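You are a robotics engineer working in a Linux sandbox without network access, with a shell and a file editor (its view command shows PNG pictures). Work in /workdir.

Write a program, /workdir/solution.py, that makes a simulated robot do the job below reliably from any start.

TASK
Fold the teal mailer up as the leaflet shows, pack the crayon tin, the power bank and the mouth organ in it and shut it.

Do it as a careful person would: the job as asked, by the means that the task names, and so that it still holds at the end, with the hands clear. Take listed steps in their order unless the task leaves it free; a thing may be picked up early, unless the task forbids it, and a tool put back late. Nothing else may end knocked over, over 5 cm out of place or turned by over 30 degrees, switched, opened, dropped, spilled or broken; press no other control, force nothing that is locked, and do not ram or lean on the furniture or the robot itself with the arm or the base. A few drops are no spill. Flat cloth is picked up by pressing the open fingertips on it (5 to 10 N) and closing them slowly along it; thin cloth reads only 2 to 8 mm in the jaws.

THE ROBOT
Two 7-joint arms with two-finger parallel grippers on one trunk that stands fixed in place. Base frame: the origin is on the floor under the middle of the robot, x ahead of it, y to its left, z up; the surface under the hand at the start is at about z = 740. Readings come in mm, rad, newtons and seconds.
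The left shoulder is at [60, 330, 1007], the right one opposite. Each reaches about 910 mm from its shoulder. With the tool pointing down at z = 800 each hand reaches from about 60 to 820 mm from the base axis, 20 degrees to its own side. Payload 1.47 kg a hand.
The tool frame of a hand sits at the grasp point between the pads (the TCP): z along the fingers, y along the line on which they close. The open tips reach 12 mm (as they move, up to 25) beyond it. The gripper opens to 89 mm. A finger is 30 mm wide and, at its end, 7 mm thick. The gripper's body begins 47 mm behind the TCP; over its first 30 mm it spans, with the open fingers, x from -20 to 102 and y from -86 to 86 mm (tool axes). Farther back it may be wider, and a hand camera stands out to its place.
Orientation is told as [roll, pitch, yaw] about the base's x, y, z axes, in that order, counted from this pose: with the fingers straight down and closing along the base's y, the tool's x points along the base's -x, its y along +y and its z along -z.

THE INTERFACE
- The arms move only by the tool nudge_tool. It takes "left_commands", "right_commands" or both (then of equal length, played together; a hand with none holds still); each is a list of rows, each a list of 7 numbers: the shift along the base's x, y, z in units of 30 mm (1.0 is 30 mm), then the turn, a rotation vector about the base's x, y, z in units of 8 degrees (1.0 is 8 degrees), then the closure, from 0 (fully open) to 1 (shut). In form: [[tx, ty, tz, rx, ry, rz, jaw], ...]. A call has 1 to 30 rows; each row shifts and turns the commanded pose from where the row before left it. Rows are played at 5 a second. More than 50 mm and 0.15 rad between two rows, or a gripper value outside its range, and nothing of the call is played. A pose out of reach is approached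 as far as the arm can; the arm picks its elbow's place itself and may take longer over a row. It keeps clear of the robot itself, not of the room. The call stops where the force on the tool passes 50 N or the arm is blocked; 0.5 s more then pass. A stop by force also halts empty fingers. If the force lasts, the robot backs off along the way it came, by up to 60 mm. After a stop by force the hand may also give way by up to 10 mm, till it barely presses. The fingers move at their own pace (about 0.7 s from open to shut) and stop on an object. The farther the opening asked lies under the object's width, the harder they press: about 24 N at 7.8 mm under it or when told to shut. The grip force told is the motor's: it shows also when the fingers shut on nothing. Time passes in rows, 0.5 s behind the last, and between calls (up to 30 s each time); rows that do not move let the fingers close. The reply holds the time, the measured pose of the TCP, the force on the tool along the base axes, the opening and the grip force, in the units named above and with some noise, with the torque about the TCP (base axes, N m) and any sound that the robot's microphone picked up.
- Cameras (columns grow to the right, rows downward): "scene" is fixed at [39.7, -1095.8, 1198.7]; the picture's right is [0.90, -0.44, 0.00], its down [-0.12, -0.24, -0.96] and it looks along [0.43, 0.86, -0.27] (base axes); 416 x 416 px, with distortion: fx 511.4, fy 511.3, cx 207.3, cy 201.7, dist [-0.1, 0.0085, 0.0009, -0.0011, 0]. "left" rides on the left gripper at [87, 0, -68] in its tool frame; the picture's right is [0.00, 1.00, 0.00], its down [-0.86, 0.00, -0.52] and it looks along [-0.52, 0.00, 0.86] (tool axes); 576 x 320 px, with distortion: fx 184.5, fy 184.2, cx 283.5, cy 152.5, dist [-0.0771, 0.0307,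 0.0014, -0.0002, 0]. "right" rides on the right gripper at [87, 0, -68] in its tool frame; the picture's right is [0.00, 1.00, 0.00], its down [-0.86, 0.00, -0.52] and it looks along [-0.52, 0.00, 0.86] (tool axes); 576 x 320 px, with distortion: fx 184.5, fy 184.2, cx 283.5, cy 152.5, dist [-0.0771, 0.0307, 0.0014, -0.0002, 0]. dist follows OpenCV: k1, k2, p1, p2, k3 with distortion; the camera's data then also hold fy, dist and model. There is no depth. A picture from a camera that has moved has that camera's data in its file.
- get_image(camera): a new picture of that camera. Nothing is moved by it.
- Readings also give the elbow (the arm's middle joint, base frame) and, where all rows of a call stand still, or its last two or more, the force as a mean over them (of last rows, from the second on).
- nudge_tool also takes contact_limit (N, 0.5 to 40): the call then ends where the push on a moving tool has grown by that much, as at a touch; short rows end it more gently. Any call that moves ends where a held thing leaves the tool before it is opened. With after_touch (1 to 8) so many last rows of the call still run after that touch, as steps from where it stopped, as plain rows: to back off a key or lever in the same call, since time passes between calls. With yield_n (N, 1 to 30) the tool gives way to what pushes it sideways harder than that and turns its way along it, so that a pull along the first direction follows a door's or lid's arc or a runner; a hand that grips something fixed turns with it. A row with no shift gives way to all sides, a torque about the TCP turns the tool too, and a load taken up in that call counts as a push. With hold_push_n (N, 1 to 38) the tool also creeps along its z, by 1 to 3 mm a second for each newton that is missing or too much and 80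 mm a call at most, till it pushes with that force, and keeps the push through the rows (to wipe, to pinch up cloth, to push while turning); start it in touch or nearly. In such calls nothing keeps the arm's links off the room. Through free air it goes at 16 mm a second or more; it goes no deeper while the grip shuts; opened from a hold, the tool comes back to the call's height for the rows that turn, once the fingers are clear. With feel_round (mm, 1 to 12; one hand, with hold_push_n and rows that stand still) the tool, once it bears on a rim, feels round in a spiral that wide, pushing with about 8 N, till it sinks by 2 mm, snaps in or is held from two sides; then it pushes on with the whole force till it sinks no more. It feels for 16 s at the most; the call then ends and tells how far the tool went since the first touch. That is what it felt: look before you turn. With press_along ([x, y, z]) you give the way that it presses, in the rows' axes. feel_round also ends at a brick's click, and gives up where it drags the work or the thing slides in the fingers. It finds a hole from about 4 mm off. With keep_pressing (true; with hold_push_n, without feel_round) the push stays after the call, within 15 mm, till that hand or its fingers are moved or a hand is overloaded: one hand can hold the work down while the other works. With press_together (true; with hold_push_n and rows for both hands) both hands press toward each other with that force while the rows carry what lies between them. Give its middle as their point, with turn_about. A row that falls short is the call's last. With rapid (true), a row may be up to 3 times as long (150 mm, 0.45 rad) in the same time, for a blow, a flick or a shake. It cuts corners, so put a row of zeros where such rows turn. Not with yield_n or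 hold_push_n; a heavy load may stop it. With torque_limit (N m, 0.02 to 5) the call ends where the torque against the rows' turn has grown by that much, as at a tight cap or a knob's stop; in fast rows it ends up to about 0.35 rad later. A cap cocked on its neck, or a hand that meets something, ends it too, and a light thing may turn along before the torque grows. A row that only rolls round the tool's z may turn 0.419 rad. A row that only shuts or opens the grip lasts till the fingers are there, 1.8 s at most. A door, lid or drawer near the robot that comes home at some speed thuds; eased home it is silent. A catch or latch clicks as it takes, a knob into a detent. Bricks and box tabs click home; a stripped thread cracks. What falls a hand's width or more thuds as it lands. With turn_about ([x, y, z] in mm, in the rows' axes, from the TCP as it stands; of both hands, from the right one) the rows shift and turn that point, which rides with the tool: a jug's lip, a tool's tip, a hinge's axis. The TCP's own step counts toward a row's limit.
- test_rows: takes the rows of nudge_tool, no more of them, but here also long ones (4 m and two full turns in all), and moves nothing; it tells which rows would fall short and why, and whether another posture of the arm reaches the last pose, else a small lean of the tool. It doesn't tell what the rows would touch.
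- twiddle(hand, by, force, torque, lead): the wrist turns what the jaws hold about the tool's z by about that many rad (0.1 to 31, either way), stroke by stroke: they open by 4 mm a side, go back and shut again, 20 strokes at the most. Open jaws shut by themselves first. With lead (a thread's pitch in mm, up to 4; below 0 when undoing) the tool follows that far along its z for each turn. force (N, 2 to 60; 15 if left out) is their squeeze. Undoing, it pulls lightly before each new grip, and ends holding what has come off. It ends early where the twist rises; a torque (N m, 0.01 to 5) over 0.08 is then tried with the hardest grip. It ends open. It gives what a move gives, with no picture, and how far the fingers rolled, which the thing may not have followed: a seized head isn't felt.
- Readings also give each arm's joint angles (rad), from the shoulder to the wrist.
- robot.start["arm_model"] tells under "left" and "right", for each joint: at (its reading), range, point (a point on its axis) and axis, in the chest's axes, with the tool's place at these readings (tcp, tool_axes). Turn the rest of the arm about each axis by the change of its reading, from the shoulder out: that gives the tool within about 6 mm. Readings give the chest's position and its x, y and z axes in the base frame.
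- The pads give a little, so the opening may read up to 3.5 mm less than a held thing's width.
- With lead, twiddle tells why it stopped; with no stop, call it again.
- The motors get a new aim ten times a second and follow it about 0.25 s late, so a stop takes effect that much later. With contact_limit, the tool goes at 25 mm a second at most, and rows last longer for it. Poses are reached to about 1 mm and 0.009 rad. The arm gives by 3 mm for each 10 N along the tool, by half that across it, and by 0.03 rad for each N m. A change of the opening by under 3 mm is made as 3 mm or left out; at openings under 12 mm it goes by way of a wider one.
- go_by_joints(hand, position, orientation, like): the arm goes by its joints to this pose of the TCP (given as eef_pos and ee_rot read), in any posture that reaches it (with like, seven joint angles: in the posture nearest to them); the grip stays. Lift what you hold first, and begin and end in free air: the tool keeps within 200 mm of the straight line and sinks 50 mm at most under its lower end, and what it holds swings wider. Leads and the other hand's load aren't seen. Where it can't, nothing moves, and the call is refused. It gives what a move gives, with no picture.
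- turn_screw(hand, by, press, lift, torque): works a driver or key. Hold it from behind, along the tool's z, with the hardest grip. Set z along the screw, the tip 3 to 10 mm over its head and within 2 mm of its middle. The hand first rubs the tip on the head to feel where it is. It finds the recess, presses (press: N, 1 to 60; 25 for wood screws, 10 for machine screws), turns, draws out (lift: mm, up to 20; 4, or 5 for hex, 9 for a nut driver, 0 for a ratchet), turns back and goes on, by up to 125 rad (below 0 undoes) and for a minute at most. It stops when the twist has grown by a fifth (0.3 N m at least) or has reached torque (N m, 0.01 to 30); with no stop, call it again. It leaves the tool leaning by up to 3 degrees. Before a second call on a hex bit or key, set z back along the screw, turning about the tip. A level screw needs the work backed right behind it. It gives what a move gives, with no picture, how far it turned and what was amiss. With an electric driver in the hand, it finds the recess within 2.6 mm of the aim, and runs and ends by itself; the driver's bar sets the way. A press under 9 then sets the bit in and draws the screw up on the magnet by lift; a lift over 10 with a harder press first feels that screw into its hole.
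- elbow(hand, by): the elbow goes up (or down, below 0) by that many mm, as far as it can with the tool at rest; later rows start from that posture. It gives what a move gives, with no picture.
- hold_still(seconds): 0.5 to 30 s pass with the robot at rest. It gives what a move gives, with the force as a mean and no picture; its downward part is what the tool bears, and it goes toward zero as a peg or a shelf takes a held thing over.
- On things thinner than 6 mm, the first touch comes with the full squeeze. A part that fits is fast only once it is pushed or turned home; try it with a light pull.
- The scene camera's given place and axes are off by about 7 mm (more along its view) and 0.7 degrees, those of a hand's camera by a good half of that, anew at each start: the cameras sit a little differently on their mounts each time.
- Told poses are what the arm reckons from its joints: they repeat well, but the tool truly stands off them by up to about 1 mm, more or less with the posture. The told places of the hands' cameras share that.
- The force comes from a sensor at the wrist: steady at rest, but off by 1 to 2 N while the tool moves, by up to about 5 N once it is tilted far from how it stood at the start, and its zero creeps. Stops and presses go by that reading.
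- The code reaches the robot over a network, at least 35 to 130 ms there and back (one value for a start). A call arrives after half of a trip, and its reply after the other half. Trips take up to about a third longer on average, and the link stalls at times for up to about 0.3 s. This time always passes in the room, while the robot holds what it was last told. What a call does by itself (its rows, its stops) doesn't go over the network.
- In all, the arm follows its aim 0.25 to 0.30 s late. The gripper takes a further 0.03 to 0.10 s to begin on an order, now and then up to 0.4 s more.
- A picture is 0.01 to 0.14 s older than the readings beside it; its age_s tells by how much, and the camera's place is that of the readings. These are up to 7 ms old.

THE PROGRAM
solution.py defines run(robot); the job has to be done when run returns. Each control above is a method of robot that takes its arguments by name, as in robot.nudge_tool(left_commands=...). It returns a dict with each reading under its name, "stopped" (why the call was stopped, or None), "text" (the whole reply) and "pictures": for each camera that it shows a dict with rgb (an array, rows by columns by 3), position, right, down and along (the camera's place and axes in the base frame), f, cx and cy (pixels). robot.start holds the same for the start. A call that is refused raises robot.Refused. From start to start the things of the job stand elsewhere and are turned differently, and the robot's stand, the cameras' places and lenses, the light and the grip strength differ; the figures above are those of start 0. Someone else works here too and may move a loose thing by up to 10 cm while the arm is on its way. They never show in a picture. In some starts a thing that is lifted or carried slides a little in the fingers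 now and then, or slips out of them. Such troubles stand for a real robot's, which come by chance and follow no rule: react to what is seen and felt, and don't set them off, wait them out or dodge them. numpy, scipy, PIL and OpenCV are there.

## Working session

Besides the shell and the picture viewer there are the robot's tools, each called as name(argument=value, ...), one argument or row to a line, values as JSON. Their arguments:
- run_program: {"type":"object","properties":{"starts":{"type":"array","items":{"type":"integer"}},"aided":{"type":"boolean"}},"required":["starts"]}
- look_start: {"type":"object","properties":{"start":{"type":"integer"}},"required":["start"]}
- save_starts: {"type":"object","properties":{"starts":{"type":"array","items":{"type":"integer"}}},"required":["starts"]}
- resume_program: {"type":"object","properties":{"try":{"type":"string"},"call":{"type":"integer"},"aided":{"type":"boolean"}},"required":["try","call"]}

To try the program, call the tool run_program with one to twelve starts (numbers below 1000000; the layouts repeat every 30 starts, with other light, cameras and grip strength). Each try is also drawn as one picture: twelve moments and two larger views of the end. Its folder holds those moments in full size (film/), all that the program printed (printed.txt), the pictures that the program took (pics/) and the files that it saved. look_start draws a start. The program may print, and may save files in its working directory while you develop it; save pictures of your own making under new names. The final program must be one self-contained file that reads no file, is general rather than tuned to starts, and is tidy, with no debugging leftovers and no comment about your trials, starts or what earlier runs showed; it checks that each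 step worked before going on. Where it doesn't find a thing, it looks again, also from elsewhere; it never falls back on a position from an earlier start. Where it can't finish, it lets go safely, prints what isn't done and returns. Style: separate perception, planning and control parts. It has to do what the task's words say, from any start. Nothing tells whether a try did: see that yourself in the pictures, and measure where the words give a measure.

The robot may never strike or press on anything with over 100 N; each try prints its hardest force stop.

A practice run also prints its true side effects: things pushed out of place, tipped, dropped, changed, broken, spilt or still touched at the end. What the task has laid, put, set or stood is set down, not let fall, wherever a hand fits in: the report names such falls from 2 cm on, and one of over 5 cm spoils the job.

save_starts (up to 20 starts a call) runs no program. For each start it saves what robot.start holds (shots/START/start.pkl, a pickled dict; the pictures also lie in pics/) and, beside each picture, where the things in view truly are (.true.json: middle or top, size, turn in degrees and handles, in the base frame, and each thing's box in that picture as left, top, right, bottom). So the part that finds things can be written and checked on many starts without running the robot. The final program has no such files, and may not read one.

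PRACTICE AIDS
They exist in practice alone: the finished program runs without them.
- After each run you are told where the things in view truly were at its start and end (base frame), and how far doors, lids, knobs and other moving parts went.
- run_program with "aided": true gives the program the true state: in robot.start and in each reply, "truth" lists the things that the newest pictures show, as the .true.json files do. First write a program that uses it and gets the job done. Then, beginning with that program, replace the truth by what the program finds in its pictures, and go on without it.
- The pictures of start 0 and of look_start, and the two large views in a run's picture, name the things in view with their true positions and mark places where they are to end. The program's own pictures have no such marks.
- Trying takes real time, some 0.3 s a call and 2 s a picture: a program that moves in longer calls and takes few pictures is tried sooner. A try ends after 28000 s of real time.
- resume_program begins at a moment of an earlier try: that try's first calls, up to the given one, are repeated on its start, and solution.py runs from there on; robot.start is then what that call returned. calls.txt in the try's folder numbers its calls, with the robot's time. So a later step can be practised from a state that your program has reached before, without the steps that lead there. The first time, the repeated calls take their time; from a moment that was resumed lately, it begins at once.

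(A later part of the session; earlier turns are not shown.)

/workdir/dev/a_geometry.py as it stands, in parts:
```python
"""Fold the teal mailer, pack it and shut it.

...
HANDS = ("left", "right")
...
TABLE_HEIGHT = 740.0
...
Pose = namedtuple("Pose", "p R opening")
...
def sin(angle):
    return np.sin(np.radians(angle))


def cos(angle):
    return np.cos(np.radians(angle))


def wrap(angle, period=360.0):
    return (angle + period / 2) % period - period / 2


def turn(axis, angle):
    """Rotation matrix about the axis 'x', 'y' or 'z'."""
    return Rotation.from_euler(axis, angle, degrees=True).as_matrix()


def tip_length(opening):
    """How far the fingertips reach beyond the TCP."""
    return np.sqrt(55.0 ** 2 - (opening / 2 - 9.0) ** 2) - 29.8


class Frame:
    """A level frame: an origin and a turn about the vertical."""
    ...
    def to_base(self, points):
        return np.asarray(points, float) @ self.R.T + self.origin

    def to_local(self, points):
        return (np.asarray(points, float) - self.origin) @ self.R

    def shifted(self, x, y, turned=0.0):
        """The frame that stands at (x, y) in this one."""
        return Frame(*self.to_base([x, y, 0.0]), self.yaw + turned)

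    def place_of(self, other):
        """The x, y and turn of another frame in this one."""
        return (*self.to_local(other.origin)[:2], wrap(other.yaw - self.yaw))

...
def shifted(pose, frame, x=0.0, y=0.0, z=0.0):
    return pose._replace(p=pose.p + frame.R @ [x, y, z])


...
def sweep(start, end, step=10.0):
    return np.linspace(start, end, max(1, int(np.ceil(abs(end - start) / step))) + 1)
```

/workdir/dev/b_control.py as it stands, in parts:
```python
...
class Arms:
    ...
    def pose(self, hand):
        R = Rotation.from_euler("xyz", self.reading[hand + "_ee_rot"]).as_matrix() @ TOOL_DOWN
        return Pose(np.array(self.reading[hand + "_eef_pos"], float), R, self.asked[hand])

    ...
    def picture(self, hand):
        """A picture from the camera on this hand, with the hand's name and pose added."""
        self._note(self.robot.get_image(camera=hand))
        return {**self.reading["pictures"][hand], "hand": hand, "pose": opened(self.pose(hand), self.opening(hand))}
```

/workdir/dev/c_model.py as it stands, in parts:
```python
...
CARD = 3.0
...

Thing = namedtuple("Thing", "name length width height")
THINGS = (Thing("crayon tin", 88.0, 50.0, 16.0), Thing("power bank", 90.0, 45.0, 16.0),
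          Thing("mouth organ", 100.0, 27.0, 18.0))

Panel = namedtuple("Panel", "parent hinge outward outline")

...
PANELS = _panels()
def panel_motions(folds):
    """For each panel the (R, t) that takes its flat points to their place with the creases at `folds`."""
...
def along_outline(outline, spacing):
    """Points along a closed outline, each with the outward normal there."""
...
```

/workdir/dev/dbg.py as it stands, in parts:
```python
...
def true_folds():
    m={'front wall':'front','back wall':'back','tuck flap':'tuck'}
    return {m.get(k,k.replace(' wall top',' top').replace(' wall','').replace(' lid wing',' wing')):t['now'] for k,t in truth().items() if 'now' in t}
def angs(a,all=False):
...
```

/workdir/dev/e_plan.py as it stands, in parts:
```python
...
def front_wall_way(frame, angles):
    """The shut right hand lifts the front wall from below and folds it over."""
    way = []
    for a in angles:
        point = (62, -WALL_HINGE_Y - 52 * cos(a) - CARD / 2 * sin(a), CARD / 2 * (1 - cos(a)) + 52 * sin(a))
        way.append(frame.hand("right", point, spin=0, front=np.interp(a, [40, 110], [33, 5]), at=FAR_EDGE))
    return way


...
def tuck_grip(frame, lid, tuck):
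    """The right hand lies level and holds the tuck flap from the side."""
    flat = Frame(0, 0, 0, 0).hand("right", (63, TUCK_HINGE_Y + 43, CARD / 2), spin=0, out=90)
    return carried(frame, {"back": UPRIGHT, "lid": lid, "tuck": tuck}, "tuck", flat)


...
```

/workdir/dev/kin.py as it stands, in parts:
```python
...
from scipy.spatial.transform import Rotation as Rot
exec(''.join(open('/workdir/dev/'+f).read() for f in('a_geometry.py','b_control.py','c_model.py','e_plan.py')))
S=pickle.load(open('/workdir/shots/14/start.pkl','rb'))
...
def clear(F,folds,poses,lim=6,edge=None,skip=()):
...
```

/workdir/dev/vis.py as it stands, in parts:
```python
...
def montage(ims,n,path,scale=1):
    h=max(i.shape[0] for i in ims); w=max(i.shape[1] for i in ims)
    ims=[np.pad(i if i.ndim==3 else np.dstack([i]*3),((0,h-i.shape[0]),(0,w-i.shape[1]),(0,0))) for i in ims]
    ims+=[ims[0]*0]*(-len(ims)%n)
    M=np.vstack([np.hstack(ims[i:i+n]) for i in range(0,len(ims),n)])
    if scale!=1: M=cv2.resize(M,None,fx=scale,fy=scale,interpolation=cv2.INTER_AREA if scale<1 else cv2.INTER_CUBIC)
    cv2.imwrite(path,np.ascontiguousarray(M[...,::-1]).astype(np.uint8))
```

View /workdir/z.png

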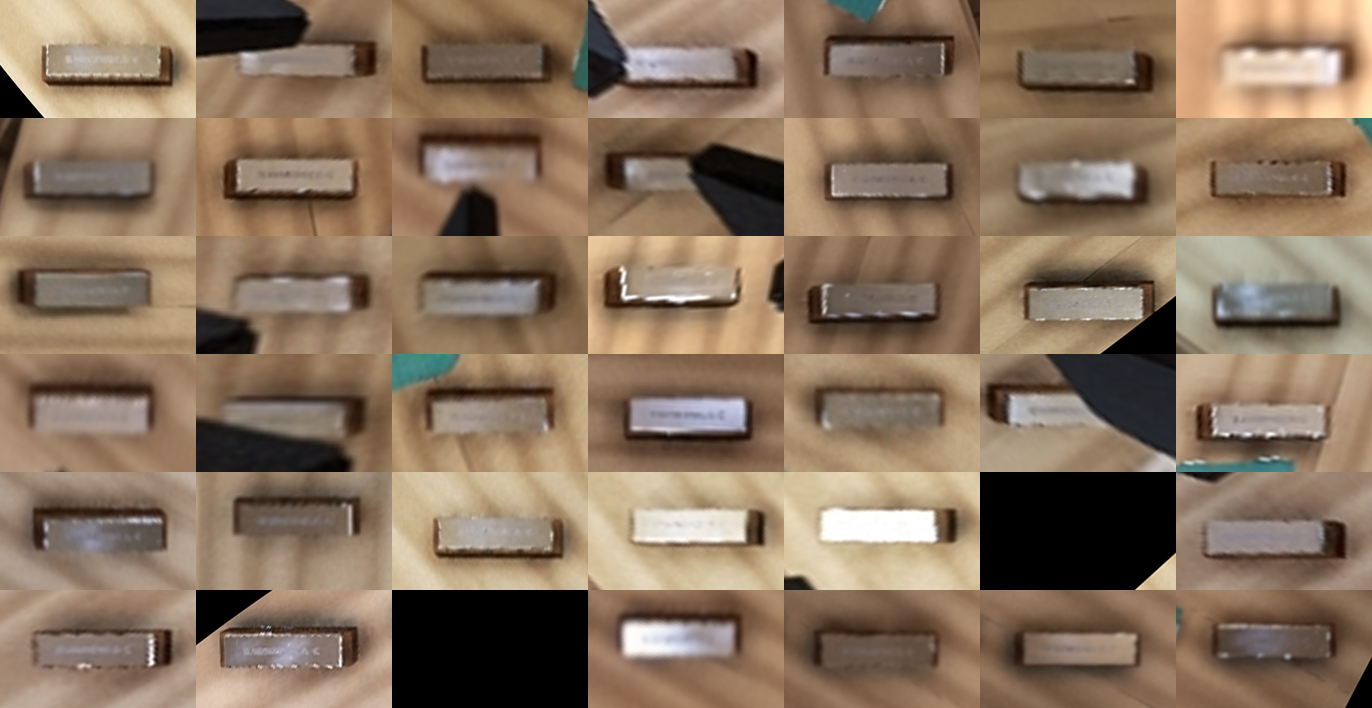

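```bash
cd /workdir; cat > dev/d_eyes.py <<'EOF'

# ====================================================================================== perception

WOOD = np.array([0.60, 0.48, 0.37], np.float32)


def table_grid(xs, ys, height):
    """Points over the table, in rows of equal x."""
    return np.stack([*np.meshgrid(xs, ys, indexing="ij"), np.full((len(xs), len(ys)), TABLE_HEIGHT + height)], -1)


def unit(vectors):
    return vectors / np.maximum(np.linalg.norm(vectors, axis=-1, keepdims=True), 1e-9)


class View:
    """One picture with its camera. Its colours are balanced on the table's wood."""

    def __init__(self, picture, mount):
        self.picture, self.hand = picture, picture["hand"]
        self.seat(mount)
        self.rgb = np.asarray(picture["rgb"], np.float32) / 255
        self.clear = 1 - self.outline_of(self._hand_parts(picture["pose"]), margin=4).astype(np.float32)
        self.clear[[0, 1, -2, -1]] = self.clear[:, [0, 1, -2, -1]] = 0
        pixels = self.project(table_grid(sweep(450, 780), sweep(-560, 560), 0))
        colours = self.sample(self.rgb, pixels)[self.sees(pixels)]
        colours = colours[colours[:, 0] > 0.85 * colours[:, 1]]
        if len(colours) > 50:
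            self.rgb *= WOOD / np.median(colours, axis=0)
        red, green, blue = cv2.split(cv2.GaussianBlur(self.rgb, (0, 0), 0.6))
        self.tealness = (green + blue) / 2 - red
        self.teal = (self.tealness > 0.015 + 0.12 * ((green + blue) / 2 + red)).astype(np.float32)
        self.pink = ((red + blue) / 2 - green > 0.02 + 0.12 * red).astype(np.float32)
        self.yellow = ((green - blue > 0.02 + 0.42 * green) & (red > 0.35)).astype(np.float32)

    def seat(self, mount):
        """Sets the camera where it was told to be, corrected by a shift and a turn in its own axes."""
        axes = np.array([self.picture[name] for name in ("right", "down", "along")], float)
        self.position = self.picture["position"] + mount[:3] @ axes
        self.axes = Rotation.from_rotvec(mount[3:], degrees=True).as_matrix() @ axes

    @staticmethod
    def _hand_parts(pose):
        gap, tip = pose.opening / 2, tip_length(pose.opening)
        finger = [(gap, tip), (gap + 8, tip), (gap + 44, tip - 58), (gap + 36, -58), (gap - 16, -45), (gap - 2, -18)]
        parts = [[(x, s * y, z) for x in (-17, 17) for y, z in finger] for s in (1, -1)]
        parts.append([(x, y, z) for x in (-20, 24) for y in np.linspace(-52, 52, 9) for z in (-46, -70)])
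        return [pose.p + np.array(part, float) @ pose.R.T for part in parts]

    def project(self, points):
        local = (points - self.position) @ self.axes.T
        x, y = (np.clip(local[..., i] / np.maximum(local[..., 2], 1.0), -2.5, 2.5) for i in (0, 1))
        k1, k2, p1, p2, k3 = self.picture["dist"]
        r2 = x * x + y * y
        gain = 1 + r2 * (k1 + r2 * (k2 + r2 * k3))
        u = x * gain + 2 * p1 * x * y + p2 * (r2 + 2 * x * x)
        v = y * gain + 2 * p2 * x * y + p1 * (r2 + 2 * y * y)
        return np.stack([self.picture["f"] * u + self.picture["cx"], self.picture["fy"] * v + self.picture["cy"]], -1)

    @staticmethod
    def sample(image, pixels):
        flat = pixels.reshape(-1, 2).astype(np.float32)
        rows = np.pad(flat, ((0, 512 - len(flat) % 512), (0, 0))).reshape(-1, 512, 2)
        values = cv2.remap(image, rows, None, cv2.INTER_LINEAR).reshape(-1, *image.shape[2:])
        return values[:len(flat)].reshape(*pixels.shape[:-1], *image.shape[2:])

    def sees(self, pixels):
        return self.sample(self.clear, pixels) > 0.99

    def outline_of(self, bodies, margin=0):
        """A mask of where convex bodies, each given by points, appear."""
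        mask = np.zeros(self.picture["rgb"].shape[:2], np.uint8)
        for body in bodies:
            cv2.fillConvexPoly(mask, cv2.convexHull(np.round(self.project(body) * 16).astype(np.int32)), 1, shift=4)
        return cv2.dilate(mask, np.ones((2 * margin + 1,) * 2, np.uint8))

    def steepest_fall(self, image, pixels, normals, reach):
        """How far along each normal the image falls most steeply, how steeply, and whether all that is in sight."""
        offsets = np.arange(-reach - 1.5, reach + 1.6, 0.5)
        lines = pixels[:, None] + offsets[:, None] * normals[:, None]
        values = self.sample(image, lines)
        falls = values[:, :-4] - values[:, 4:]
        best = 1 + (falls * (1 - 0.3 * (offsets[2:-2] / reach) ** 2))[:, 1:-1].argmax(1)
        before, at, after = (falls[np.arange(len(best)), best + k] for k in (-1, 0, 1))
        peak = np.clip((after - before) / np.maximum(2 * at - before - after, 1e-6) / 2, -1, 1)
        return offsets[2:-2][best] + 0.5 * peak, at, self.sees(lines).all(1)


class MailerShape:
    """Points round the outlines of all panels, which follow the mailer's place and its creases."""

    def __init__(self):
        rims = [along_outline(panel.outline, 7.0) for panel in PANELS.values()]
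        self.panel = np.concatenate([np.full(len(points), i) for i, (points, _) in enumerate(rims)])
        self.flat, normals = (np.pad(np.concatenate(part), ((0, 0), (0, 1))) for part in zip(*rims))
        self.ahead = self.flat + np.cross(normals, [0.0, 0.0, 1.0])
        self.solids = [np.array([(*point, z) for point in [*panel.outline, *points[::3]] for z in (0.0, CARD)])
                       for panel, (points, _) in zip(PANELS.values(), rims)]

    @staticmethod
    def placed(frame, folds, panel, flat):
        R, t = (np.array(part) for part in zip(*panel_motions(folds).values()))
        return frame.to_base(np.einsum("nij,nj->ni", R[panel], flat) + t[panel])

    def bodies(self, frame, folds):
        return [frame.to_base(solid @ R.T + t) for solid, (R, t) in zip(self.solids, panel_motions(folds).values())]

    def contour(self, view, frame, folds):
        """The points on the mailer's contour in a view: panels, flat places, pixels and outward normals."""
        lower, upper, ahead = (view.project(self.placed(frame, folds, self.panel, flat))
                               for flat in (self.flat, self.flat + [0, 0, CARD], self.ahead))
        covered = view.outline_of(self.bodies(frame, folds)).astype(np.float32)
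        parts = []
        for sign in (1, -1):
            normals = sign * unit(ahead - lower)[:, ::-1] * [1, -1]
            on_top = (((upper - lower) * normals).sum(1) > 0)[:, None]
            pixels = np.where(on_top, upper, lower)
            beyond = pixels[:, None] + np.array([2.0, 3.5, 5.0])[:, None] * normals[:, None]
            keep = (view.sample(covered, beyond).max(1) < 0.3) & view.sees(pixels)
            parts.append([a[keep] for a in (self.panel, self.flat + on_top * [0, 0, CARD], pixels, normals)])
        return [np.concatenate(part) for part in zip(*parts)]


class Eyes:
    """Finds the table, the mailer and the things in the pictures of the hands' cameras."""

    MOUNT_SPREAD = np.array([3.0, 3.0, 4.0, 0.4, 0.4, 0.4])

    def __init__(self):
        self.shape = MailerShape()
        self.mounts = {hand: np.zeros(6) for hand in HANDS}

    def views(self, pictures):
        return [View(picture, self.mounts[picture["hand"]]) for picture in pictures]

    # ------------------------------------------------------------------------------------ mailer

    def find_blank(self, pictures):
        """The flat blank's frame, or None. Its known outline also shows how the cameras sit on their mounts."""
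        views, cell = self.views(pictures), 5.0
        xs, ys = np.arange(0, 1200, cell), np.arange(-700, 700, cell)
        teal, seen = 0.0, 1e-3
        for view in views:
            pixels = view.project(table_grid(xs, ys, CARD))
            teal, seen = teal + view.sample(view.teal, pixels) * view.sees(pixels), seen + view.sees(pixels)
        best, half = (-np.inf,), 62
        for yaw in range(0, 360, 4):
            template = np.zeros((2 * half + 1,) * 2, np.float32)
            for body in self.shape.bodies(Frame(0, 0, 0, yaw), {}):
                cv2.fillConvexPoly(template, cv2.convexHull(np.round(body[:, 1::-1] / cell + half).astype(np.int32)), 1)
            template = 2 * template - cv2.dilate(template, np.ones((13, 13)))
            scores = cv2.matchTemplate((teal / seen).astype(np.float32), template, cv2.TM_CCORR)
            i, j = np.unravel_index(scores.argmax(), scores.shape)
            best = max(best, (scores[i, j], xs[i + half], ys[j + half], yaw))
        frame, _, agreement = self._fit(views, Frame(best[1], best[2], TABLE_HEIGHT, wrap(best[3])), {}, (), True)
        return frame if agreement > 0.5 else None

    def measure_mailer(self, pictures, frame, folds, creases):
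        """The mailer's frame and folds, from what they are expected to be; None if it is not to be seen."""
        views = self.views(pictures)
        for reach in (16.0, 120.0):
            place, angles = self._search_place(views, frame, folds, reach), dict(folds)
            for _ in range(2):
                for crease in creases:
                    angles[crease] = self._search_fold(views, place, angles, crease, folds[crease])
                place, angles, agreement = self._fit(views, place, angles, creases)
            if agreement > 0.6:
                return place, angles
        return None

    def _search_place(self, views, frame, folds, reach):
        """The place within `reach` at which the contour has the most teal inside and the least outside."""
        shifts = np.linspace(-reach, reach, 2 * int(np.sqrt(reach) * 1.2) + 1)
        turns = np.linspace(-1, 1, len(shifts) // 2 * 2 - 1) * (3 + reach / 4)
        scores = np.zeros((len(turns), len(shifts), len(shifts)))
        offsets = table_grid(shifts, shifts, -TABLE_HEIGHT)[:, :, None]
        for view in views:
            panel, flat, _, normals = (part[::3] for part in self.shape.contour(view, frame, folds))
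            teal = cv2.GaussianBlur(view.teal, (0, 0), 2.0)
            for k, angle in enumerate(turns):
                pixels = view.project(self.shape.placed(frame.shifted(0, 0, angle), folds, panel, flat) + offsets)
                scores[k] += (view.sample(teal, pixels - 3 * normals) - view.sample(teal, pixels + 3 * normals)).sum(-1)
        k, i, j = np.unravel_index(scores.argmax(), scores.shape)
        return Frame(*(frame.origin + offsets[i, j, 0]), frame.yaw + turns[k])

    def _search_fold(self, views, frame, folds, crease, expected):
        """The angle of one crease that explains the teal in the pictures best; where it cannot be seen, `expected`."""
        angles = expected + 6.0 * np.arange(-25, 26)
        angles = angles[(angles > -75) & (angles < 150)]
        costs = 1.0 * abs(angles - expected)
        for view in views:
            misses = (1 - 2 * view.teal) * view.clear
            for k, angle in enumerate(angles):
                costs[k] += cv2.sumElems(misses * view.outline_of(self.shape.bodies(frame, {**folds, crease: angle})))[0]
        return angles[costs.argmin()]

    def _fit(self, views, frame, folds, creases, calibrate=False):
        """Fits the mailer's contour to the edges of the teal. Also tells the share of the contour that agrees."""
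        def unpack(values):
            if calibrate:
                self.mounts = dict(zip(HANDS, values[-12:].reshape(2, 6)))
                for view in views:
                    view.seat(self.mounts[view.hand])
            return frame.shifted(*values[:3]), {**folds, **dict(zip(creases, values[4:]))}

        def misfit(values):
            place, angles = unpack(values)
            errors = [((view.project(self.shape.placed(place, angles, panel, flat)) - edges) * normals).sum(1) + values[3]
                      for view, panel, flat, edges, normals in matches]
            return np.concatenate([*errors, (values - prior) / spread])

        prior = np.r_[0.0, 0.0, 0.0, 0.0, [folds[crease] for crease in creases], np.zeros(12 * calibrate)]
        spread = np.r_[50, 50, 20, 0.3, np.full(len(creases), 10.0), np.tile(self.MOUNT_SPREAD, 2 * calibrate)]
        values, count = prior, 0
        for reach in (10, 6, 3, 3) if calibrate else (6, 3):
            matches, count = [], 0
            for view in views:
                panel, flat, pixels, normals = self.shape.contour(view, *unpack(values))
                offsets, falls, in_sight = view.steepest_fall(view.tealness, pixels, normals, reach)
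                edges = pixels + offsets[:, None] * normals
                good = in_sight & (falls > 0.05) & (view.sample(view.teal, edges - 1.5 * normals) > 0.3)
                matches.append((view, panel[good], flat[good], edges[good], normals[good]))
                count += in_sight.sum()
            values = least_squares(misfit, values, loss="cauchy", f_scale=reach / 4, max_nfev=12).x
        return *unpack(values), (abs(misfit(values)[:-len(values)]) < 1.5).sum() / max(count, 30)

    # ------------------------------------------------------------------------------------- table

    def find_table(self, pictures):
        """The frame on the table's near edge, and a function that tells how far back the table is free at each x."""
        views = self.views(pictures)
        xs, rises, rows = np.arange(200.0, 520.0), [], []
        for view in views:
            ys = np.clip(view.position[1], -300, 300) + sweep(-250, 250)
            pixels = view.project(table_grid(xs, ys, 0))
            usable = view.sees(pixels) & (view.sample(cv2.dilate(view.teal, np.ones((5, 5))), pixels) == 0)
            red = np.where(usable, view.sample(view.rgb, pixels)[..., 0], np.nan)
            if view.position[0] > 480:
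                rises.append(np.nan_to_num(red[6:] - red[:-6]).T)
                rows.append(ys)
        rises, ys, xs = np.concatenate(rises), np.concatenate(rows), xs[3:-3]
        near = abs(xs - xs[rises.sum(0).argmax()]) < 12
        weights = np.maximum(rises[:, near] - 0.6 * rises[:, near].max(1, keepdims=True), 0)
        good = rises[:, near].max(1) > 0.08
        edges = weights[good] @ xs[near] / weights[good].sum(1)
        edge, slope = least_squares(lambda line: line[0] + line[1] * ys[good] - edges, [np.median(edges), 0.0],
                                    loss="cauchy").x
        table = Frame(edge, 0.0, TABLE_HEIGHT, -90 - np.degrees(np.arctan(slope)))
        return table, self._free_depth(views, table)

    @staticmethod
    def _free_depth(views, table):
        """The table is free as far back as some view shows wood, or the blank, on it."""
        across, back = sweep(-500, 500, 5), sweep(250, 640, 5)
        points = table.to_base(table_grid(across, back, -TABLE_HEIGHT))
        seen, free = np.zeros((2, len(across), len(back)), bool)
        for view in views:
            pixels = view.project(points)
            red, green, blue = np.moveaxis(view.sample(view.rgb, pixels), -1, 0)
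            bare = (blue < 0.76 * red) | (view.sample(cv2.dilate(view.teal, np.ones((5, 5))), pixels) > 0)
            seen |= view.sees(pixels)
            free |= view.sees(pixels) & (bare | (view.sample(view.pink, pixels) > 0))
        taken = cv2.morphologyEx((seen & ~free).astype(np.uint8), cv2.MORPH_OPEN, np.ones((25, 1), np.uint8))
        taken = cv2.dilate(taken, np.ones((17, 1), np.uint8))
        depths = np.where(taken.any(1), back[taken.argmax(1)], back[-1])
        return lambda x: np.interp(x, across, depths)

    # ------------------------------------------------------------------------------------ things

    def find_thing(self, thing, pictures, mailer, folds):
        """The frame of a thing that lies on the table, its X along the thing, or None."""
        return None
EOF
cat > dev/tv.py <<'EOF'
import sys,time;sys.path.insert(0,'/workdir/dev')
import vis
from vis import montage,load as _load
exec(''.join(open('/workdir/dev/'+f).read() for f in('a_geometry.py','b_control.py','c_model.py','d_eyes.py','e_plan.py')))
np.set_printoptions(precision=1,suppress=True,linewidth=200)
def load(r):
    P=_load(r)
    for p in P: p['pose']=Pose(*p['pose'])
    return P
def tframe(p,n='teal mailer'):
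    t=p['truth'][n]; return Frame(*t['centre'][:2],740,t['yaw'])
def tfolds(p):
    m={'front wall':'front','back wall':'back','tuck flap':'tuck'}
    return {m.get(k,k.replace(' wall top',' top').replace(' wall','').replace(' lid wing',' wing')):t['now'] for k,t in p['truth'].items() if 'now' in t}
def draw(E,v,F,folds,s=2):
    im=cv2.resize(np.clip(v.rgb*255*(0.6+0.4*v.clear[...,None]),0,255).astype(np.uint8),None,fx=s,fy=s,interpolation=cv2.INTER_CUBIC)
    for q in E.shape.contour(v,F,folds)[2]: cv2.circle(im,tuple(int(round((c+.5)*s-.5)) for c in q),1,(255,0,0),-1)
    return im
EOF
cat > /tmp/t1.py <<'EOF'
exec(open('/workdir/dev/tv.py').read())
ims=[]
for r in (0,3,9,14,22):
    P=load(f'033_start{r}'); E=Eyes(); t=time.time(); F=E.find_blank(P[:8]); t1=time.time()
    T,fd=E.find_table(P[:8]); t2=time.time()
    G,_=E.measure_mailer(P[8:],F.shifted(8,-7,3),{},()); t3=time.time()
    print(r,np.array(tframe(P[0]).place_of(F)),np.array(tframe(P[0]).place_of(G)),*E.mounts.values(),'edge %.1f %.2f'%(T.origin[0],T.yaw),fd(np.arange(-400,401,100.)),'%.1f %.1f %.1f'%(t1-t,t2-t1,t3-t2))
    if r in(9,14): ims+=[draw(E,v,G,{},1.5 and 1) for v in E.views([P[0],P[1],P[8]])]
montage(ims,3,'/workdir/z.png')
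EOF
python3 /tmp/t1.py
```

```text
0 [-0.1  1.1 -0.2] [-0.2  1.4 -0.3] [ 2.3 -2.1  1.5  0.1 -0.4  0.5] [ 1.5 -2.3 -5.4 -0.  -0.4  0.2] edge 336.3 -90.04 [640. 640. 640. 515. 515. 520. 525. 640. 640.] 1.4 0.1 0.1
3 [-0.2  1.1 -0.1] [0.5 0.6 0. ] [ 0.7 -3.1  9.1  0.5  0.4 -0.5] [  3.7  -2.8 -13.1  -0.1  -0.2   0.1] edge 385.3 -90.14 [640. 640. 640. 640. 640. 640. 640. 640. 640.] 1.6 0.1 0.1
9 [0.1 1.2 0. ] [-0.3  0.4 -0. ] [ 4.3  0.5 -5.8  0.2 -0.1  0.2] [-0.3 -6.3  1.2  0.2 -0.2  0.1] edge 435.7 -90.04 [640. 540. 535. 535. 640. 640. 640. 640. 640.] 1.4 0.1 0.1
14 [ 0.5  0.6 -0.3] [ 0.9  0.3 -0.4] [ 1.4  1.9 -0.1  0.1 -0.1 -0.1] [-1.6 -1.9  7.3 -0.  -0.  -0.3] edge 285.7 -90.20 [640. 640. 545. 545. 530. 525. 525. 640. 640.] 1.8 0.1 0.1
22 [-0.2  0.3 -0.4] [-0.9  0.5 -0.3] [-2.  -0.7  1.4 -0.4  0.2  0.1] [-0.6 -2.4 -3.8  0.   0.2  0.1] edge 435.5 -89.95 [640. 640. 640. 525. 520. 515. 515. 515. 640.] 1.8 0.1 0.1
```

View /workdir/z.png

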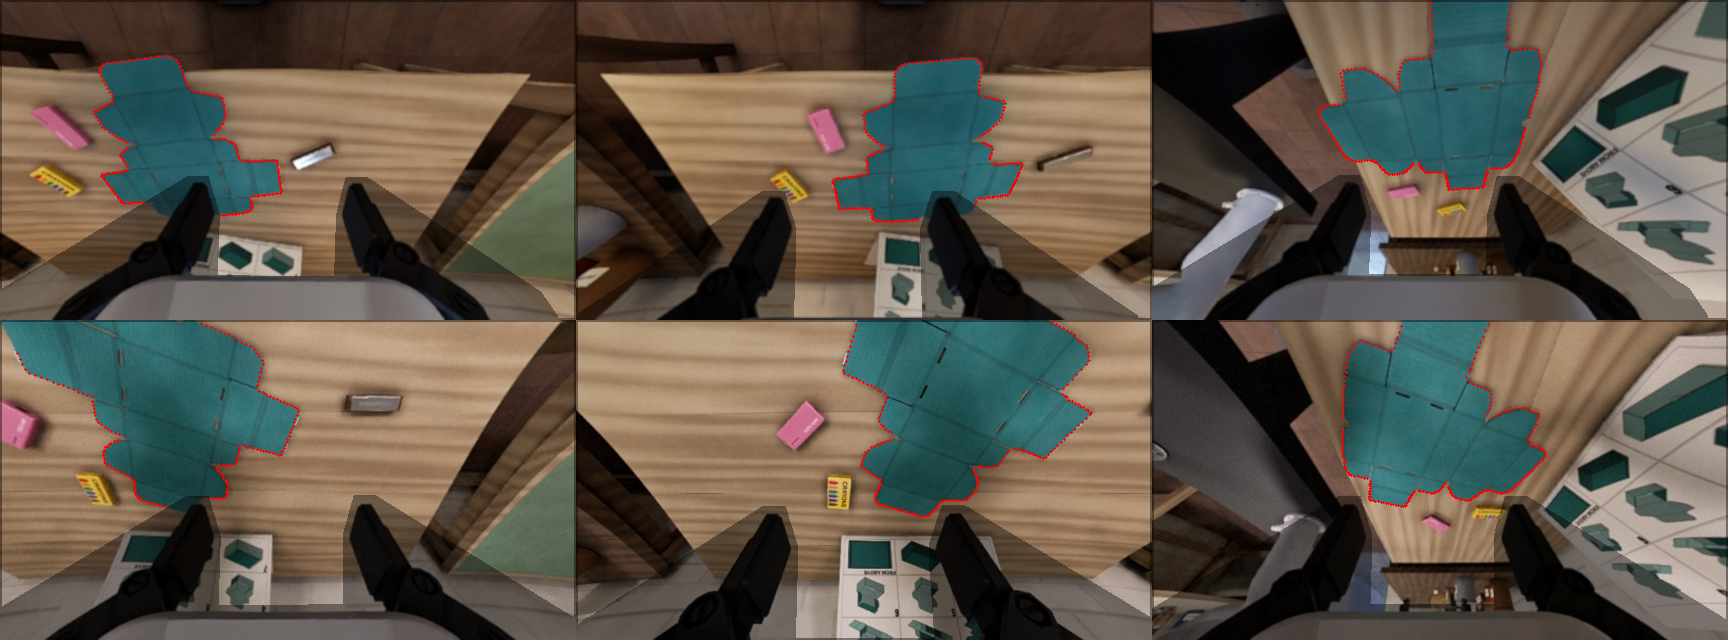

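```bash
cd /workdir; cat > /tmp/t2.py <<'EOF'
exec(open('/workdir/dev/tv.py').read())
ims=[]
for r in (3,9,22):
    P=load(f'033_start{r}'); E=Eyes(); F=E.find_blank(P[:8]); T,fd=E.find_table(P[:8])
    across, back = sweep(-500, 500, 3), sweep(250, 640, 3)
    points = T.to_base(table_grid(across, back, -TABLE_HEIGHT))
    for k in(0,1,6,7):
        v=E.views([P[k]])[0]; px=v.project(points); c=v.sample(v.rgb,px)*v.sees(px)[...,None]
        ratio=c[...,2]/(c[...,0]+1e-3)
        ims.append(np.vstack([np.clip(c*255,0,255).transpose(1,0,2)[::-1],np.dstack([np.clip((ratio-0.6)*255/0.3,0,255).T[::-1]]*3)]))
montage(ims,4,'/workdir/z.png')
EOF
python3 /tmp/t2.py
```

```text
(no output)
```

View /workdir/z.png

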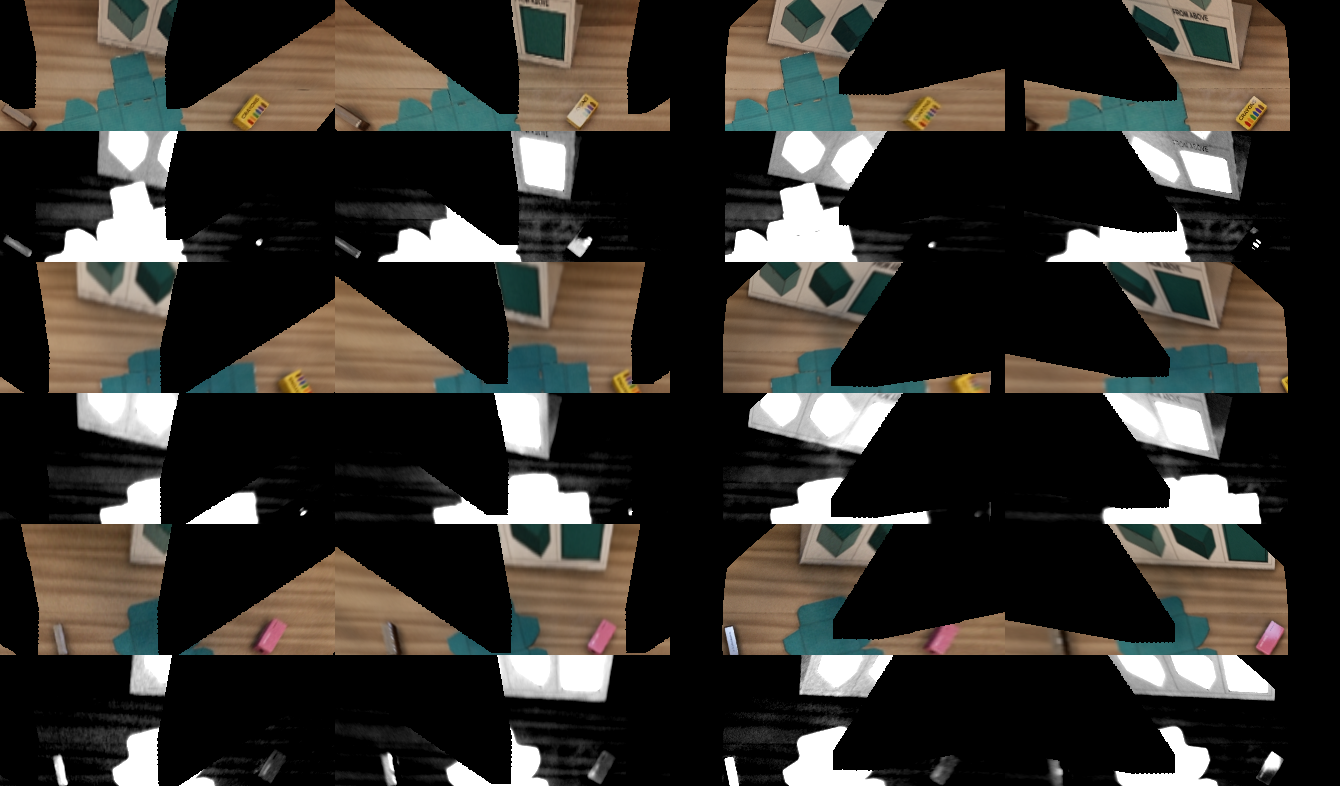

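```bash
cd /workdir; python3 - <<'EOF'
s=open('dev/d_eyes.py').read()
s=s.replace('''        finger = [(gap, tip), (gap + 8, tip), (gap + 44, tip - 58), (gap + 36, -58), (gap - 16, -45), (gap - 2, -18)]
        parts = [[(x, s * y, z) for x in (-17, 17) for y, z in finger] for s in (1, -1)]
''','''        finger = [(gap, tip), (gap + 7, tip), (gap + 16, tip - 36), (gap - 1, tip - 42)]
        knuckle = [(gap + 19, tip - 32), (gap + 2, tip - 32), (gap / 2, -55), (gap / 3 + 50, -62), (gap + 29, tip - 52)]
        parts = [[(x, s * y, z) for x in (-16, 16) for y, z in part] for s in (1, -1) for part in (finger, knuckle)]
''').replace('margin=4','margin=3')
a=s.index('    @staticmethod\n    def _free_depth')
s=s[:a]+'''    def _free_depth(self, views, table, blank):
        """The table is free as far back as some view shows wood, or the blank, on it."""
        across, back = sweep(-500, 500, 5), sweep(330, 640, 5)
        points = table.to_base(table_grid(across, back, -TABLE_HEIGHT))
        seen, free = np.zeros((2, len(across), len(back)), bool)
        for view in views:
            pixels = view.project(points)
            red, _, blue = np.moveaxis(view.sample(view.rgb, pixels), -1, 0)
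            on_blank = view.sample(view.outline_of(self.shape.bodies(blank, {}), margin=3), pixels) > 0
            seen |= view.sees(pixels)
            free |= view.sees(pixels) & ((blue < 0.69 * red) | on_blank)
        taken = cv2.morphologyEx((seen & ~free).astype(np.uint8), cv2.MORPH_OPEN, np.ones((7, 13), np.uint8))
        taken = cv2.dilate(taken, np.ones((13, 1), np.uint8))
        depths = np.where(taken.any(1), back[taken.argmax(1)], back[-1])
        return lambda x: np.interp(x, across, depths)

    # ------------------------------------------------------------------------------------ things

    def find_thing(self, thing, pictures, table, mailer, folds):
        """The frame of a thing that lies on the table, its X along the thing, or None."""
        views, cell = self.views(pictures), 3.0
        xs, ys = np.arange(table.origin[0] - 40, 960, cell), np.arange(-700, 700, cell)
        points = table_grid(xs, ys, thing.height)
        slopes, likeness, weight = 0.0, 0.0, 1e-3
        for view in views:
            pixels = view.project(points)
            on_mailer = view.sample(view.outline_of(self.shape.bodies(mailer, folds), margin=2), pixels) > 0
            usable = cv2.erode((view.sees(pixels) & ~on_mailer).astype(np.uint8), np.ones((3, 3)))
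            usable = usable * (300 / np.linalg.norm(points - view.position, axis=-1)) ** 3
            colours = view.sample(view.rgb, pixels)
            along_x, along_y = (cv2.Sobel(colours, -1, *order) / 4 for order in ((0, 1), (1, 0)))
            tensor = np.stack([(a * b).mean(-1) for a, b in ((along_x, along_x), (along_x, along_y), (along_y, along_y))])
            slopes = slopes + usable * tensor / (tensor[0] + tensor[2] + 0.012)
            likeness = likeness + usable * view.sample(self._likeness(view, thing), pixels)
            weight = weight + usable
        slopes, likeness = (slopes / weight).astype(np.float32), (likeness / weight).astype(np.float32)
        best = (-np.inf,)
        for yaw in range(0, 180, 6):
            scores = self._rectangle_scores(slopes, likeness, thing.length / cell, thing.width / cell, yaw)
            scores[xs < table.origin[0] + 10] = -1
            i, j = np.unravel_index(scores.argmax(), scores.shape)
            best = max(best, (scores[i, j], xs[i], ys[j], yaw))
        frame, strength = self.fit_thing(views, thing, Frame(best[1], best[2], TABLE_HEIGHT, best[3]))
        self.debug = best[0], strength
        return frame

    @staticmethod
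    def _likeness(view, thing):
        others = [getattr(view, colour) for colour in ("teal", "pink", "yellow") if colour != thing.colour]
        return (getattr(view, thing.colour) if thing.colour else 0.0) - np.max(others, axis=0)

    @staticmethod
    def _rectangle_scores(slopes, likeness, length, width, yaw):
        """For each cell, how much a rectangle centred there has edges on all its sides and the right colour within."""
        u, v = (table_grid(*[np.arange(-22, 23)] * 2, 0) @ turn("z", yaw)).transpose(2, 0, 1)[:2]

        def mean_over(image, region):
            return cv2.filter2D(image, -1, (region / region.sum()).astype(np.float32))
        ends = slopes[0] * cos(yaw) ** 2 + slopes[1] * sin(2 * yaw) + slopes[2] * sin(yaw) ** 2
        sides = slopes[0] + slopes[2] - ends
        edges = [mean_over(ends - sides / 2, (abs(u - s * length / 2) < 1) & (abs(v) < width / 2)) for s in (1, -1)]
        edges += [mean_over(sides - ends / 2, (abs(v - s * width / 2) < 1) & (abs(u) < length / 2)) for s in (1, -1)]
        return (np.mean(np.sqrt(np.maximum(edges, 0)), axis=0) ** 2
                + mean_over(likeness, (abs(u) < length / 2) & (abs(v) < width / 2)))

    @staticmethod
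    def fit_thing(views, thing, frame):
        """Fits a box with its foot at `frame` to the edges in the views. Also tells how strong these are."""
        half = np.array([thing.length, thing.width]) / 2
        rim, normals = (np.pad(part, ((0, 0), (0, 1)))
                        for part in along_outline(half * [(1, 1), (-1, 1), (-1, -1), (1, -1)], 4.0))

        def strengths(places):
            total, count = 0.0, 1e-3
            for view in views:
                facing = ((frame.to_local(view.position) - rim) * normals).sum(1) > 40
                points = np.r_[rim + [0, 0, thing.height], rim[facing]]
                ahead = points + np.cross(np.r_[normals, normals[facing]], [0, 0, 1])
                step = unit(view.project(frame.to_base(ahead)) - view.project(frame.to_base(points)))[:, ::-1] * [1, -1]
                pixels = view.project(np.array([place.to_base(points) for place in places]))
                change = np.linalg.norm(view.sample(view.rgb, pixels + step) - view.sample(view.rgb, pixels - step), axis=-1)
                weights = view.sees(view.project(frame.to_base(points))) / np.sum((view.position - frame.origin) ** 2)
                total, count = total + (change / (change + 0.25) * view.sees(pixels)) @ weights, count + weights.sum()
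            return total / count * np.ones(len(places))

        for size in (2.0, 1.0, 0.4):
            steps = size * np.arange(-3, 4)
            places = [frame.shifted(x, y, angle) for x in steps for y in steps for angle in steps]
            found = strengths(places)
            frame = places[found.argmax()]
        return frame, found.max()
'''
s=s.replace('def find_table(self, pictures):','def find_table(self, pictures, blank):').replace('self._free_depth(views, table)','self._free_depth(views, table, blank)').replace('[3.0, 3.0, 4.0, 0.4','[3.0, 3.0, 6.0, 0.4')
open('dev/d_eyes.py','w').write(s)
s=open('dev/c_model.py').read()
s=s.replace('"name length width height"','"name length width height colour"').replace('50.0, 16.0)','50.0, 16.0, "yellow")').replace('45.0, 16.0)','45.0, 16.0, "pink")').replace('27.0, 18.0)','27.0, 18.0, None)')
open('dev/c_model.py','w').write(s)
EOF
cat > /tmp/t1.py <<'EOF'
exec(open('/workdir/dev/tv.py').read())
ims=[]
for r in (0,3,9,14,22):
    P=load(f'033_start{r}'); E=Eyes(); F=E.find_blank(P[:8])
    T,fd=E.find_table(P[:8],F); t2=time.time()
    print(r,fd(np.arange(-400,401,50.)).astype(int))
    for th in THINGS:
        t=time.time(); f=E.find_thing(th,P[:8],T,F,{}); d=np.array(tframe(P[7],th.name).place_of(f)); d[2]=wrap(d[2],180)
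        print('  ',th.name,d,'%.2f %.2f'%E.debug,'%.1fs'%(time.time()-t),end='')
    print()
    if r in(9,14): ims+=[draw(E,v,F,{},1) for v in E.views([P[0],P[1]])]
montage(ims,2,'/workdir/z.png')
EOF
python3 /tmp/t1.py
```

```text
0 [640 640 640 640 640 510 510 510 515 515 520 520 525 530 640 640 640]
   crayon tin [-0.9 -0.1 -0.4] 1.22 0.37 1.7s   power bank [-1.  -0.1  0. ] 1.54 0.34 1.7s   mouth organ [ 7.8 -1.3  0. ] 0.39 0.27 2.0s
3 [640 640 640 640 510 500 500 480 470 460 450 445 445 640 640 640 640]
   crayon tin [-0.6 -0.3 -0.4] 1.23 0.40 1.3s   power bank [-0.4 -0.5  0. ] 1.35 0.30 1.3s   mouth organ [-233.2 -123.   -57.8] 0.29 0.09 1.3s
9 [640 640 595 530 520 505 490 480 470 460 450 450 640 640 640 640 640]
   crayon tin [ 0.7  1.9 -0.4] 1.30 0.28 1.2s   power bank [ 0.2  0.8 -0.4] 1.51 0.33 1.3s   mouth organ [-2.3  1.1 -0.4] 0.34 0.28 1.2s
14 [640 640 640 640 640 525 525 530 525 525 525 520 520 520 640 640 640]
   crayon tin [-0.  -1.5  0.4] 1.44 0.44 1.7s   power bank [-0.4  0.7  0. ] 1.49 0.36 1.7s   mouth organ [-7.6 -1.2  0.6] 0.54 0.31 1.7s
22 [640 640 640 640 640 640 525 520 520 515 515 515 510 510 510 565 640]
   crayon tin [-0.6 -0.6  0. ] 1.36 0.34 1.2s   power bank [ 0.2 -0.   0. ] 1.61 0.33 1.2s   mouth organ [ 5.5  0.2 -0.4] 0.47 0.28 1.2s
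```

View /workdir/z.png

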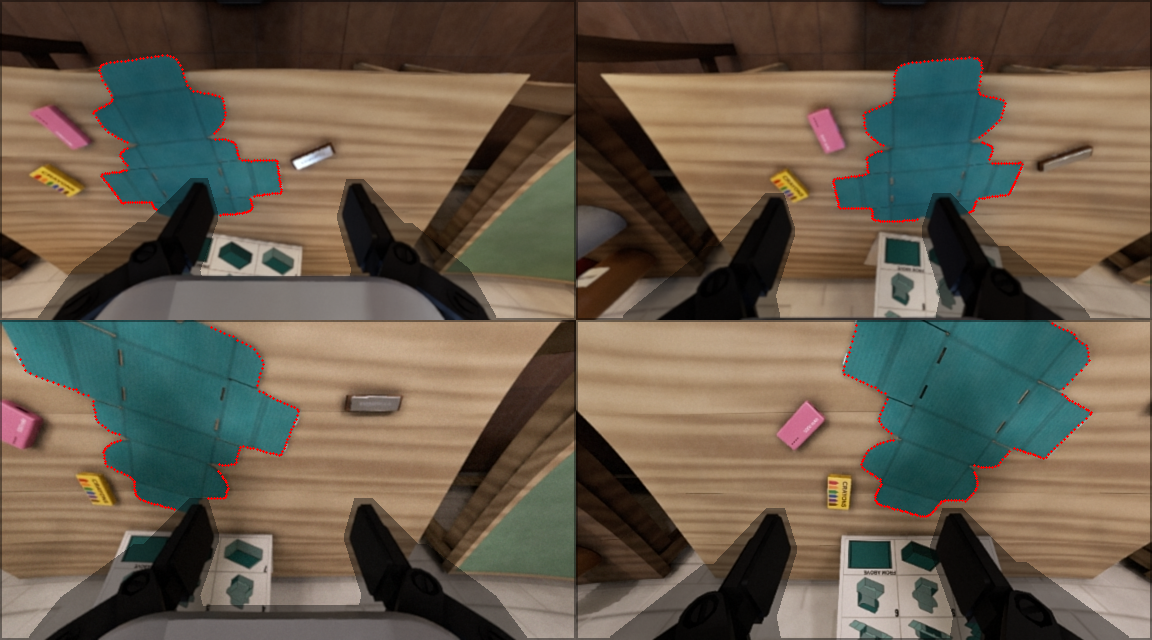

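```bash
cd /workdir; sed -n 60,100p dev/kin.py; grep -n "holder(2)" -A9 dev/f_job.py; python3 - <<'EOF'
s=open('dev/d_eyes.py').read()
a=s.index('        best = (-np.inf,)\n        for yaw in range(0, 180, 6)'); b=s.index('    @staticmethod\n    def _likeness')
s=s[:a]+'''        yaws = np.arange(0, 180, 6)
        scores = np.array([self._rectangle_scores(slopes, likeness, *np.divide(thing.top, cell), yaw) for yaw in yaws])
        across, back, _ = np.moveaxis(table.to_local(points), -1, 0)
        scores[:, (back < 10) | (back > free_depth(across) - 10) | (weight < 0.1)] = -1
        for _ in range(4):
            k, i, j = np.unravel_index(scores.argmax(), scores.shape)
            frame, strength = self.fit_thing(views, thing, Frame(xs[i], ys[j], TABLE_HEIGHT, yaws[k]))
            self.debug = scores[k, i, j], strength
            if strength > 0.16 and scores[k, i, j] > (0.55 if thing.colour else 0.15):
                return frame
            scores[:, np.hypot(*np.meshgrid(xs - xs[i], ys - ys[j], indexing="ij")) < 40] = -1
        return None

'''+s[b:]
s=s.replace('def find_thing(self, thing, pictures, table, mailer, folds):','def find_thing(self, thing, pictures, table, free_depth, mailer, folds):')
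s=s.replace('points = np.r_[rim + [0, 0, thing.height], rim[facing]]','points = np.r_[rim * [*np.divide(thing.top, 2 * half), 0] + [0, 0, thing.height], rim[facing]]')
open('dev/d_eyes.py','w').write(s)
s=open('dev/c_model.py').read()
a=s.index('Thing = named'); b=s.index('Panel = named')
s=s[:a]+'''Thing = namedtuple("Thing", "name length width height top colour")
THINGS = (Thing("crayon tin", 88.0, 50.0, 16.0, (88.0, 50.0), "yellow"),
          Thing("power bank", 90.0, 45.0, 16.0, (90.0, 45.0), "pink"),
          Thing("mouth organ", 100.0, 27.0, 18.0, (89.0, 25.0), None))

'''+s[b:]
open('dev/c_model.py','w').write(s)
EOF
sed -i 's/P\[:8\],T,F,{})/P[:8],T,fd,F,{})/; /fd(np.arange/d; /ims+=/d; /^montage/d' /tmp/t1.py; python3 /tmp/t1.py
```

```text
        g=np.stack(np.meshgrid(np.arange(o[:,0].min(),o[:,0].max(),4),np.arange(o[:,1].min(),o[:,1].max(),4)),-1).reshape(-1,2)
        pts+=[q for q in g if cv2.pointPolygonTest(o.astype(np.float32),(float(q[0]),float(q[1])),False)>0]
        pts=np.array(pts); out[n]=np.c_[pts,np.full(len(pts),1.5)]
    return out
PP=panel_pts()
_g=np.stack(np.meshgrid(np.arange(-25,115,5.),np.arange(-95,96,5.),np.arange(-260,26,5.),indexing='ij'),-1).reshape(-1,3); _g=np.r_[_g,_g[_g[:,0]<10]-[35,0,0]]
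_cache={}
def hand_pts(pose):
    k=round(pose.opening)
    if k not in _cache:
        d=np.min(list(hand_sd(Pose(np.zeros(3),np.eye(3),k),_g).values()),0); _cache[k]=_g[(d<0.5)&(d>-5)]
    return _cache[k]@pose.R.T+pose.p
def clear(F,folds,poses,lim=6,edge=None,skip=()):
    M=panel_motions(folds); o=[]
    for h,pose in poses.items():
        for n,(R,t) in M.items():
            for part,d in hand_sd(pose,F.to_base(PP[n]@R.T+t)).items():
                if d.min()-1.5<lim and (h[0]+':'+part+'/'+n) not in skip and n not in skip: o.append('%s:%s/%s %.0f'%(h[0],part,n,d.min()-1.5))
        P=hand_pts(pose); m=(P[:,0]>(edge or 0))|(P[:,0]<150)
        if m.any() and P[m,2].min()-740<lim: o.append('%s/table %.0f'%(h[0],P[m,2].min()-740))
    if len(poses)==2:
        d=min(v.min() for v in hand_sd(poses['left'],hand_pts(poses['right'])).values())
        if d<30: o.append('HANDS %.0f'%d)
    return '; '.join(o)
298:        arms.move({"left": [holder(2)], "right": back_wall_way(box, [34], [30])}, speed=20)
299-        arms.hold_down("left", 28)
300-        for start, end in ((34, 90), (90, 135), (135, 146), (146, 151), (151, 156)):
301-            backs = sweep(start, end, 6)[1:]
302-            slopes = np.interp(backs, [34, 60, 85, 110, 156], [30, 52, 68, 74, 82])
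303-            arms.move({"right": back_wall_way(box, backs, slopes) + [None]}, speed=40)
304-        arms.wait(20)
305-        backs = sweep(156, 92, 6)
306-        arms.move({"right": back_wall_way(box, backs, np.interp(backs, [92, 156], [56, 82])) + [None]}, speed=60)
307-        arms.set_opening("right", 30)
   crayon tin [-0.9 -0.1 -0.4] 1.22 0.37 1.6s   power bank [-1.  -0.1  0. ] 1.54 0.34 1.6s   mouth organ [ 0.5 -1.4  0. ] 0.48 0.31 1.6s
   crayon tin [-0.6 -0.3 -0.4] 1.23 0.40 1.1s   power bank [-0.4 -0.5  0. ] 1.35 0.30 1.1s   mouth organ [-4.1  0.6 -1. ] 0.36 0.26 1.1s
   crayon tin [ 0.7  1.9 -0.4] 1.30 0.28 1.0s   power bank [ 0.2  0.8 -0.4] 1.51 0.33 1.0s   mouth organ [-1.3  1.4 -0.4] 0.45 0.32 1.0s
   crayon tin [-0.  -1.5  0.4] 1.44 0.44 1.4s   power bank [-0.4  0.7  0. ] 1.49 0.36 1.4s   mouth organ [-1.  -1.7 -1.6] 0.63 0.35 1.4s
   crayon tin [-0.6 -0.6  0. ] 1.36 0.34 1.0s   power bank [ 0.2 -0.   0. ] 1.61 0.33 1.0s   mouth organ [-0.3  0.5 -0.4] 0.62 0.36 1.0s
```

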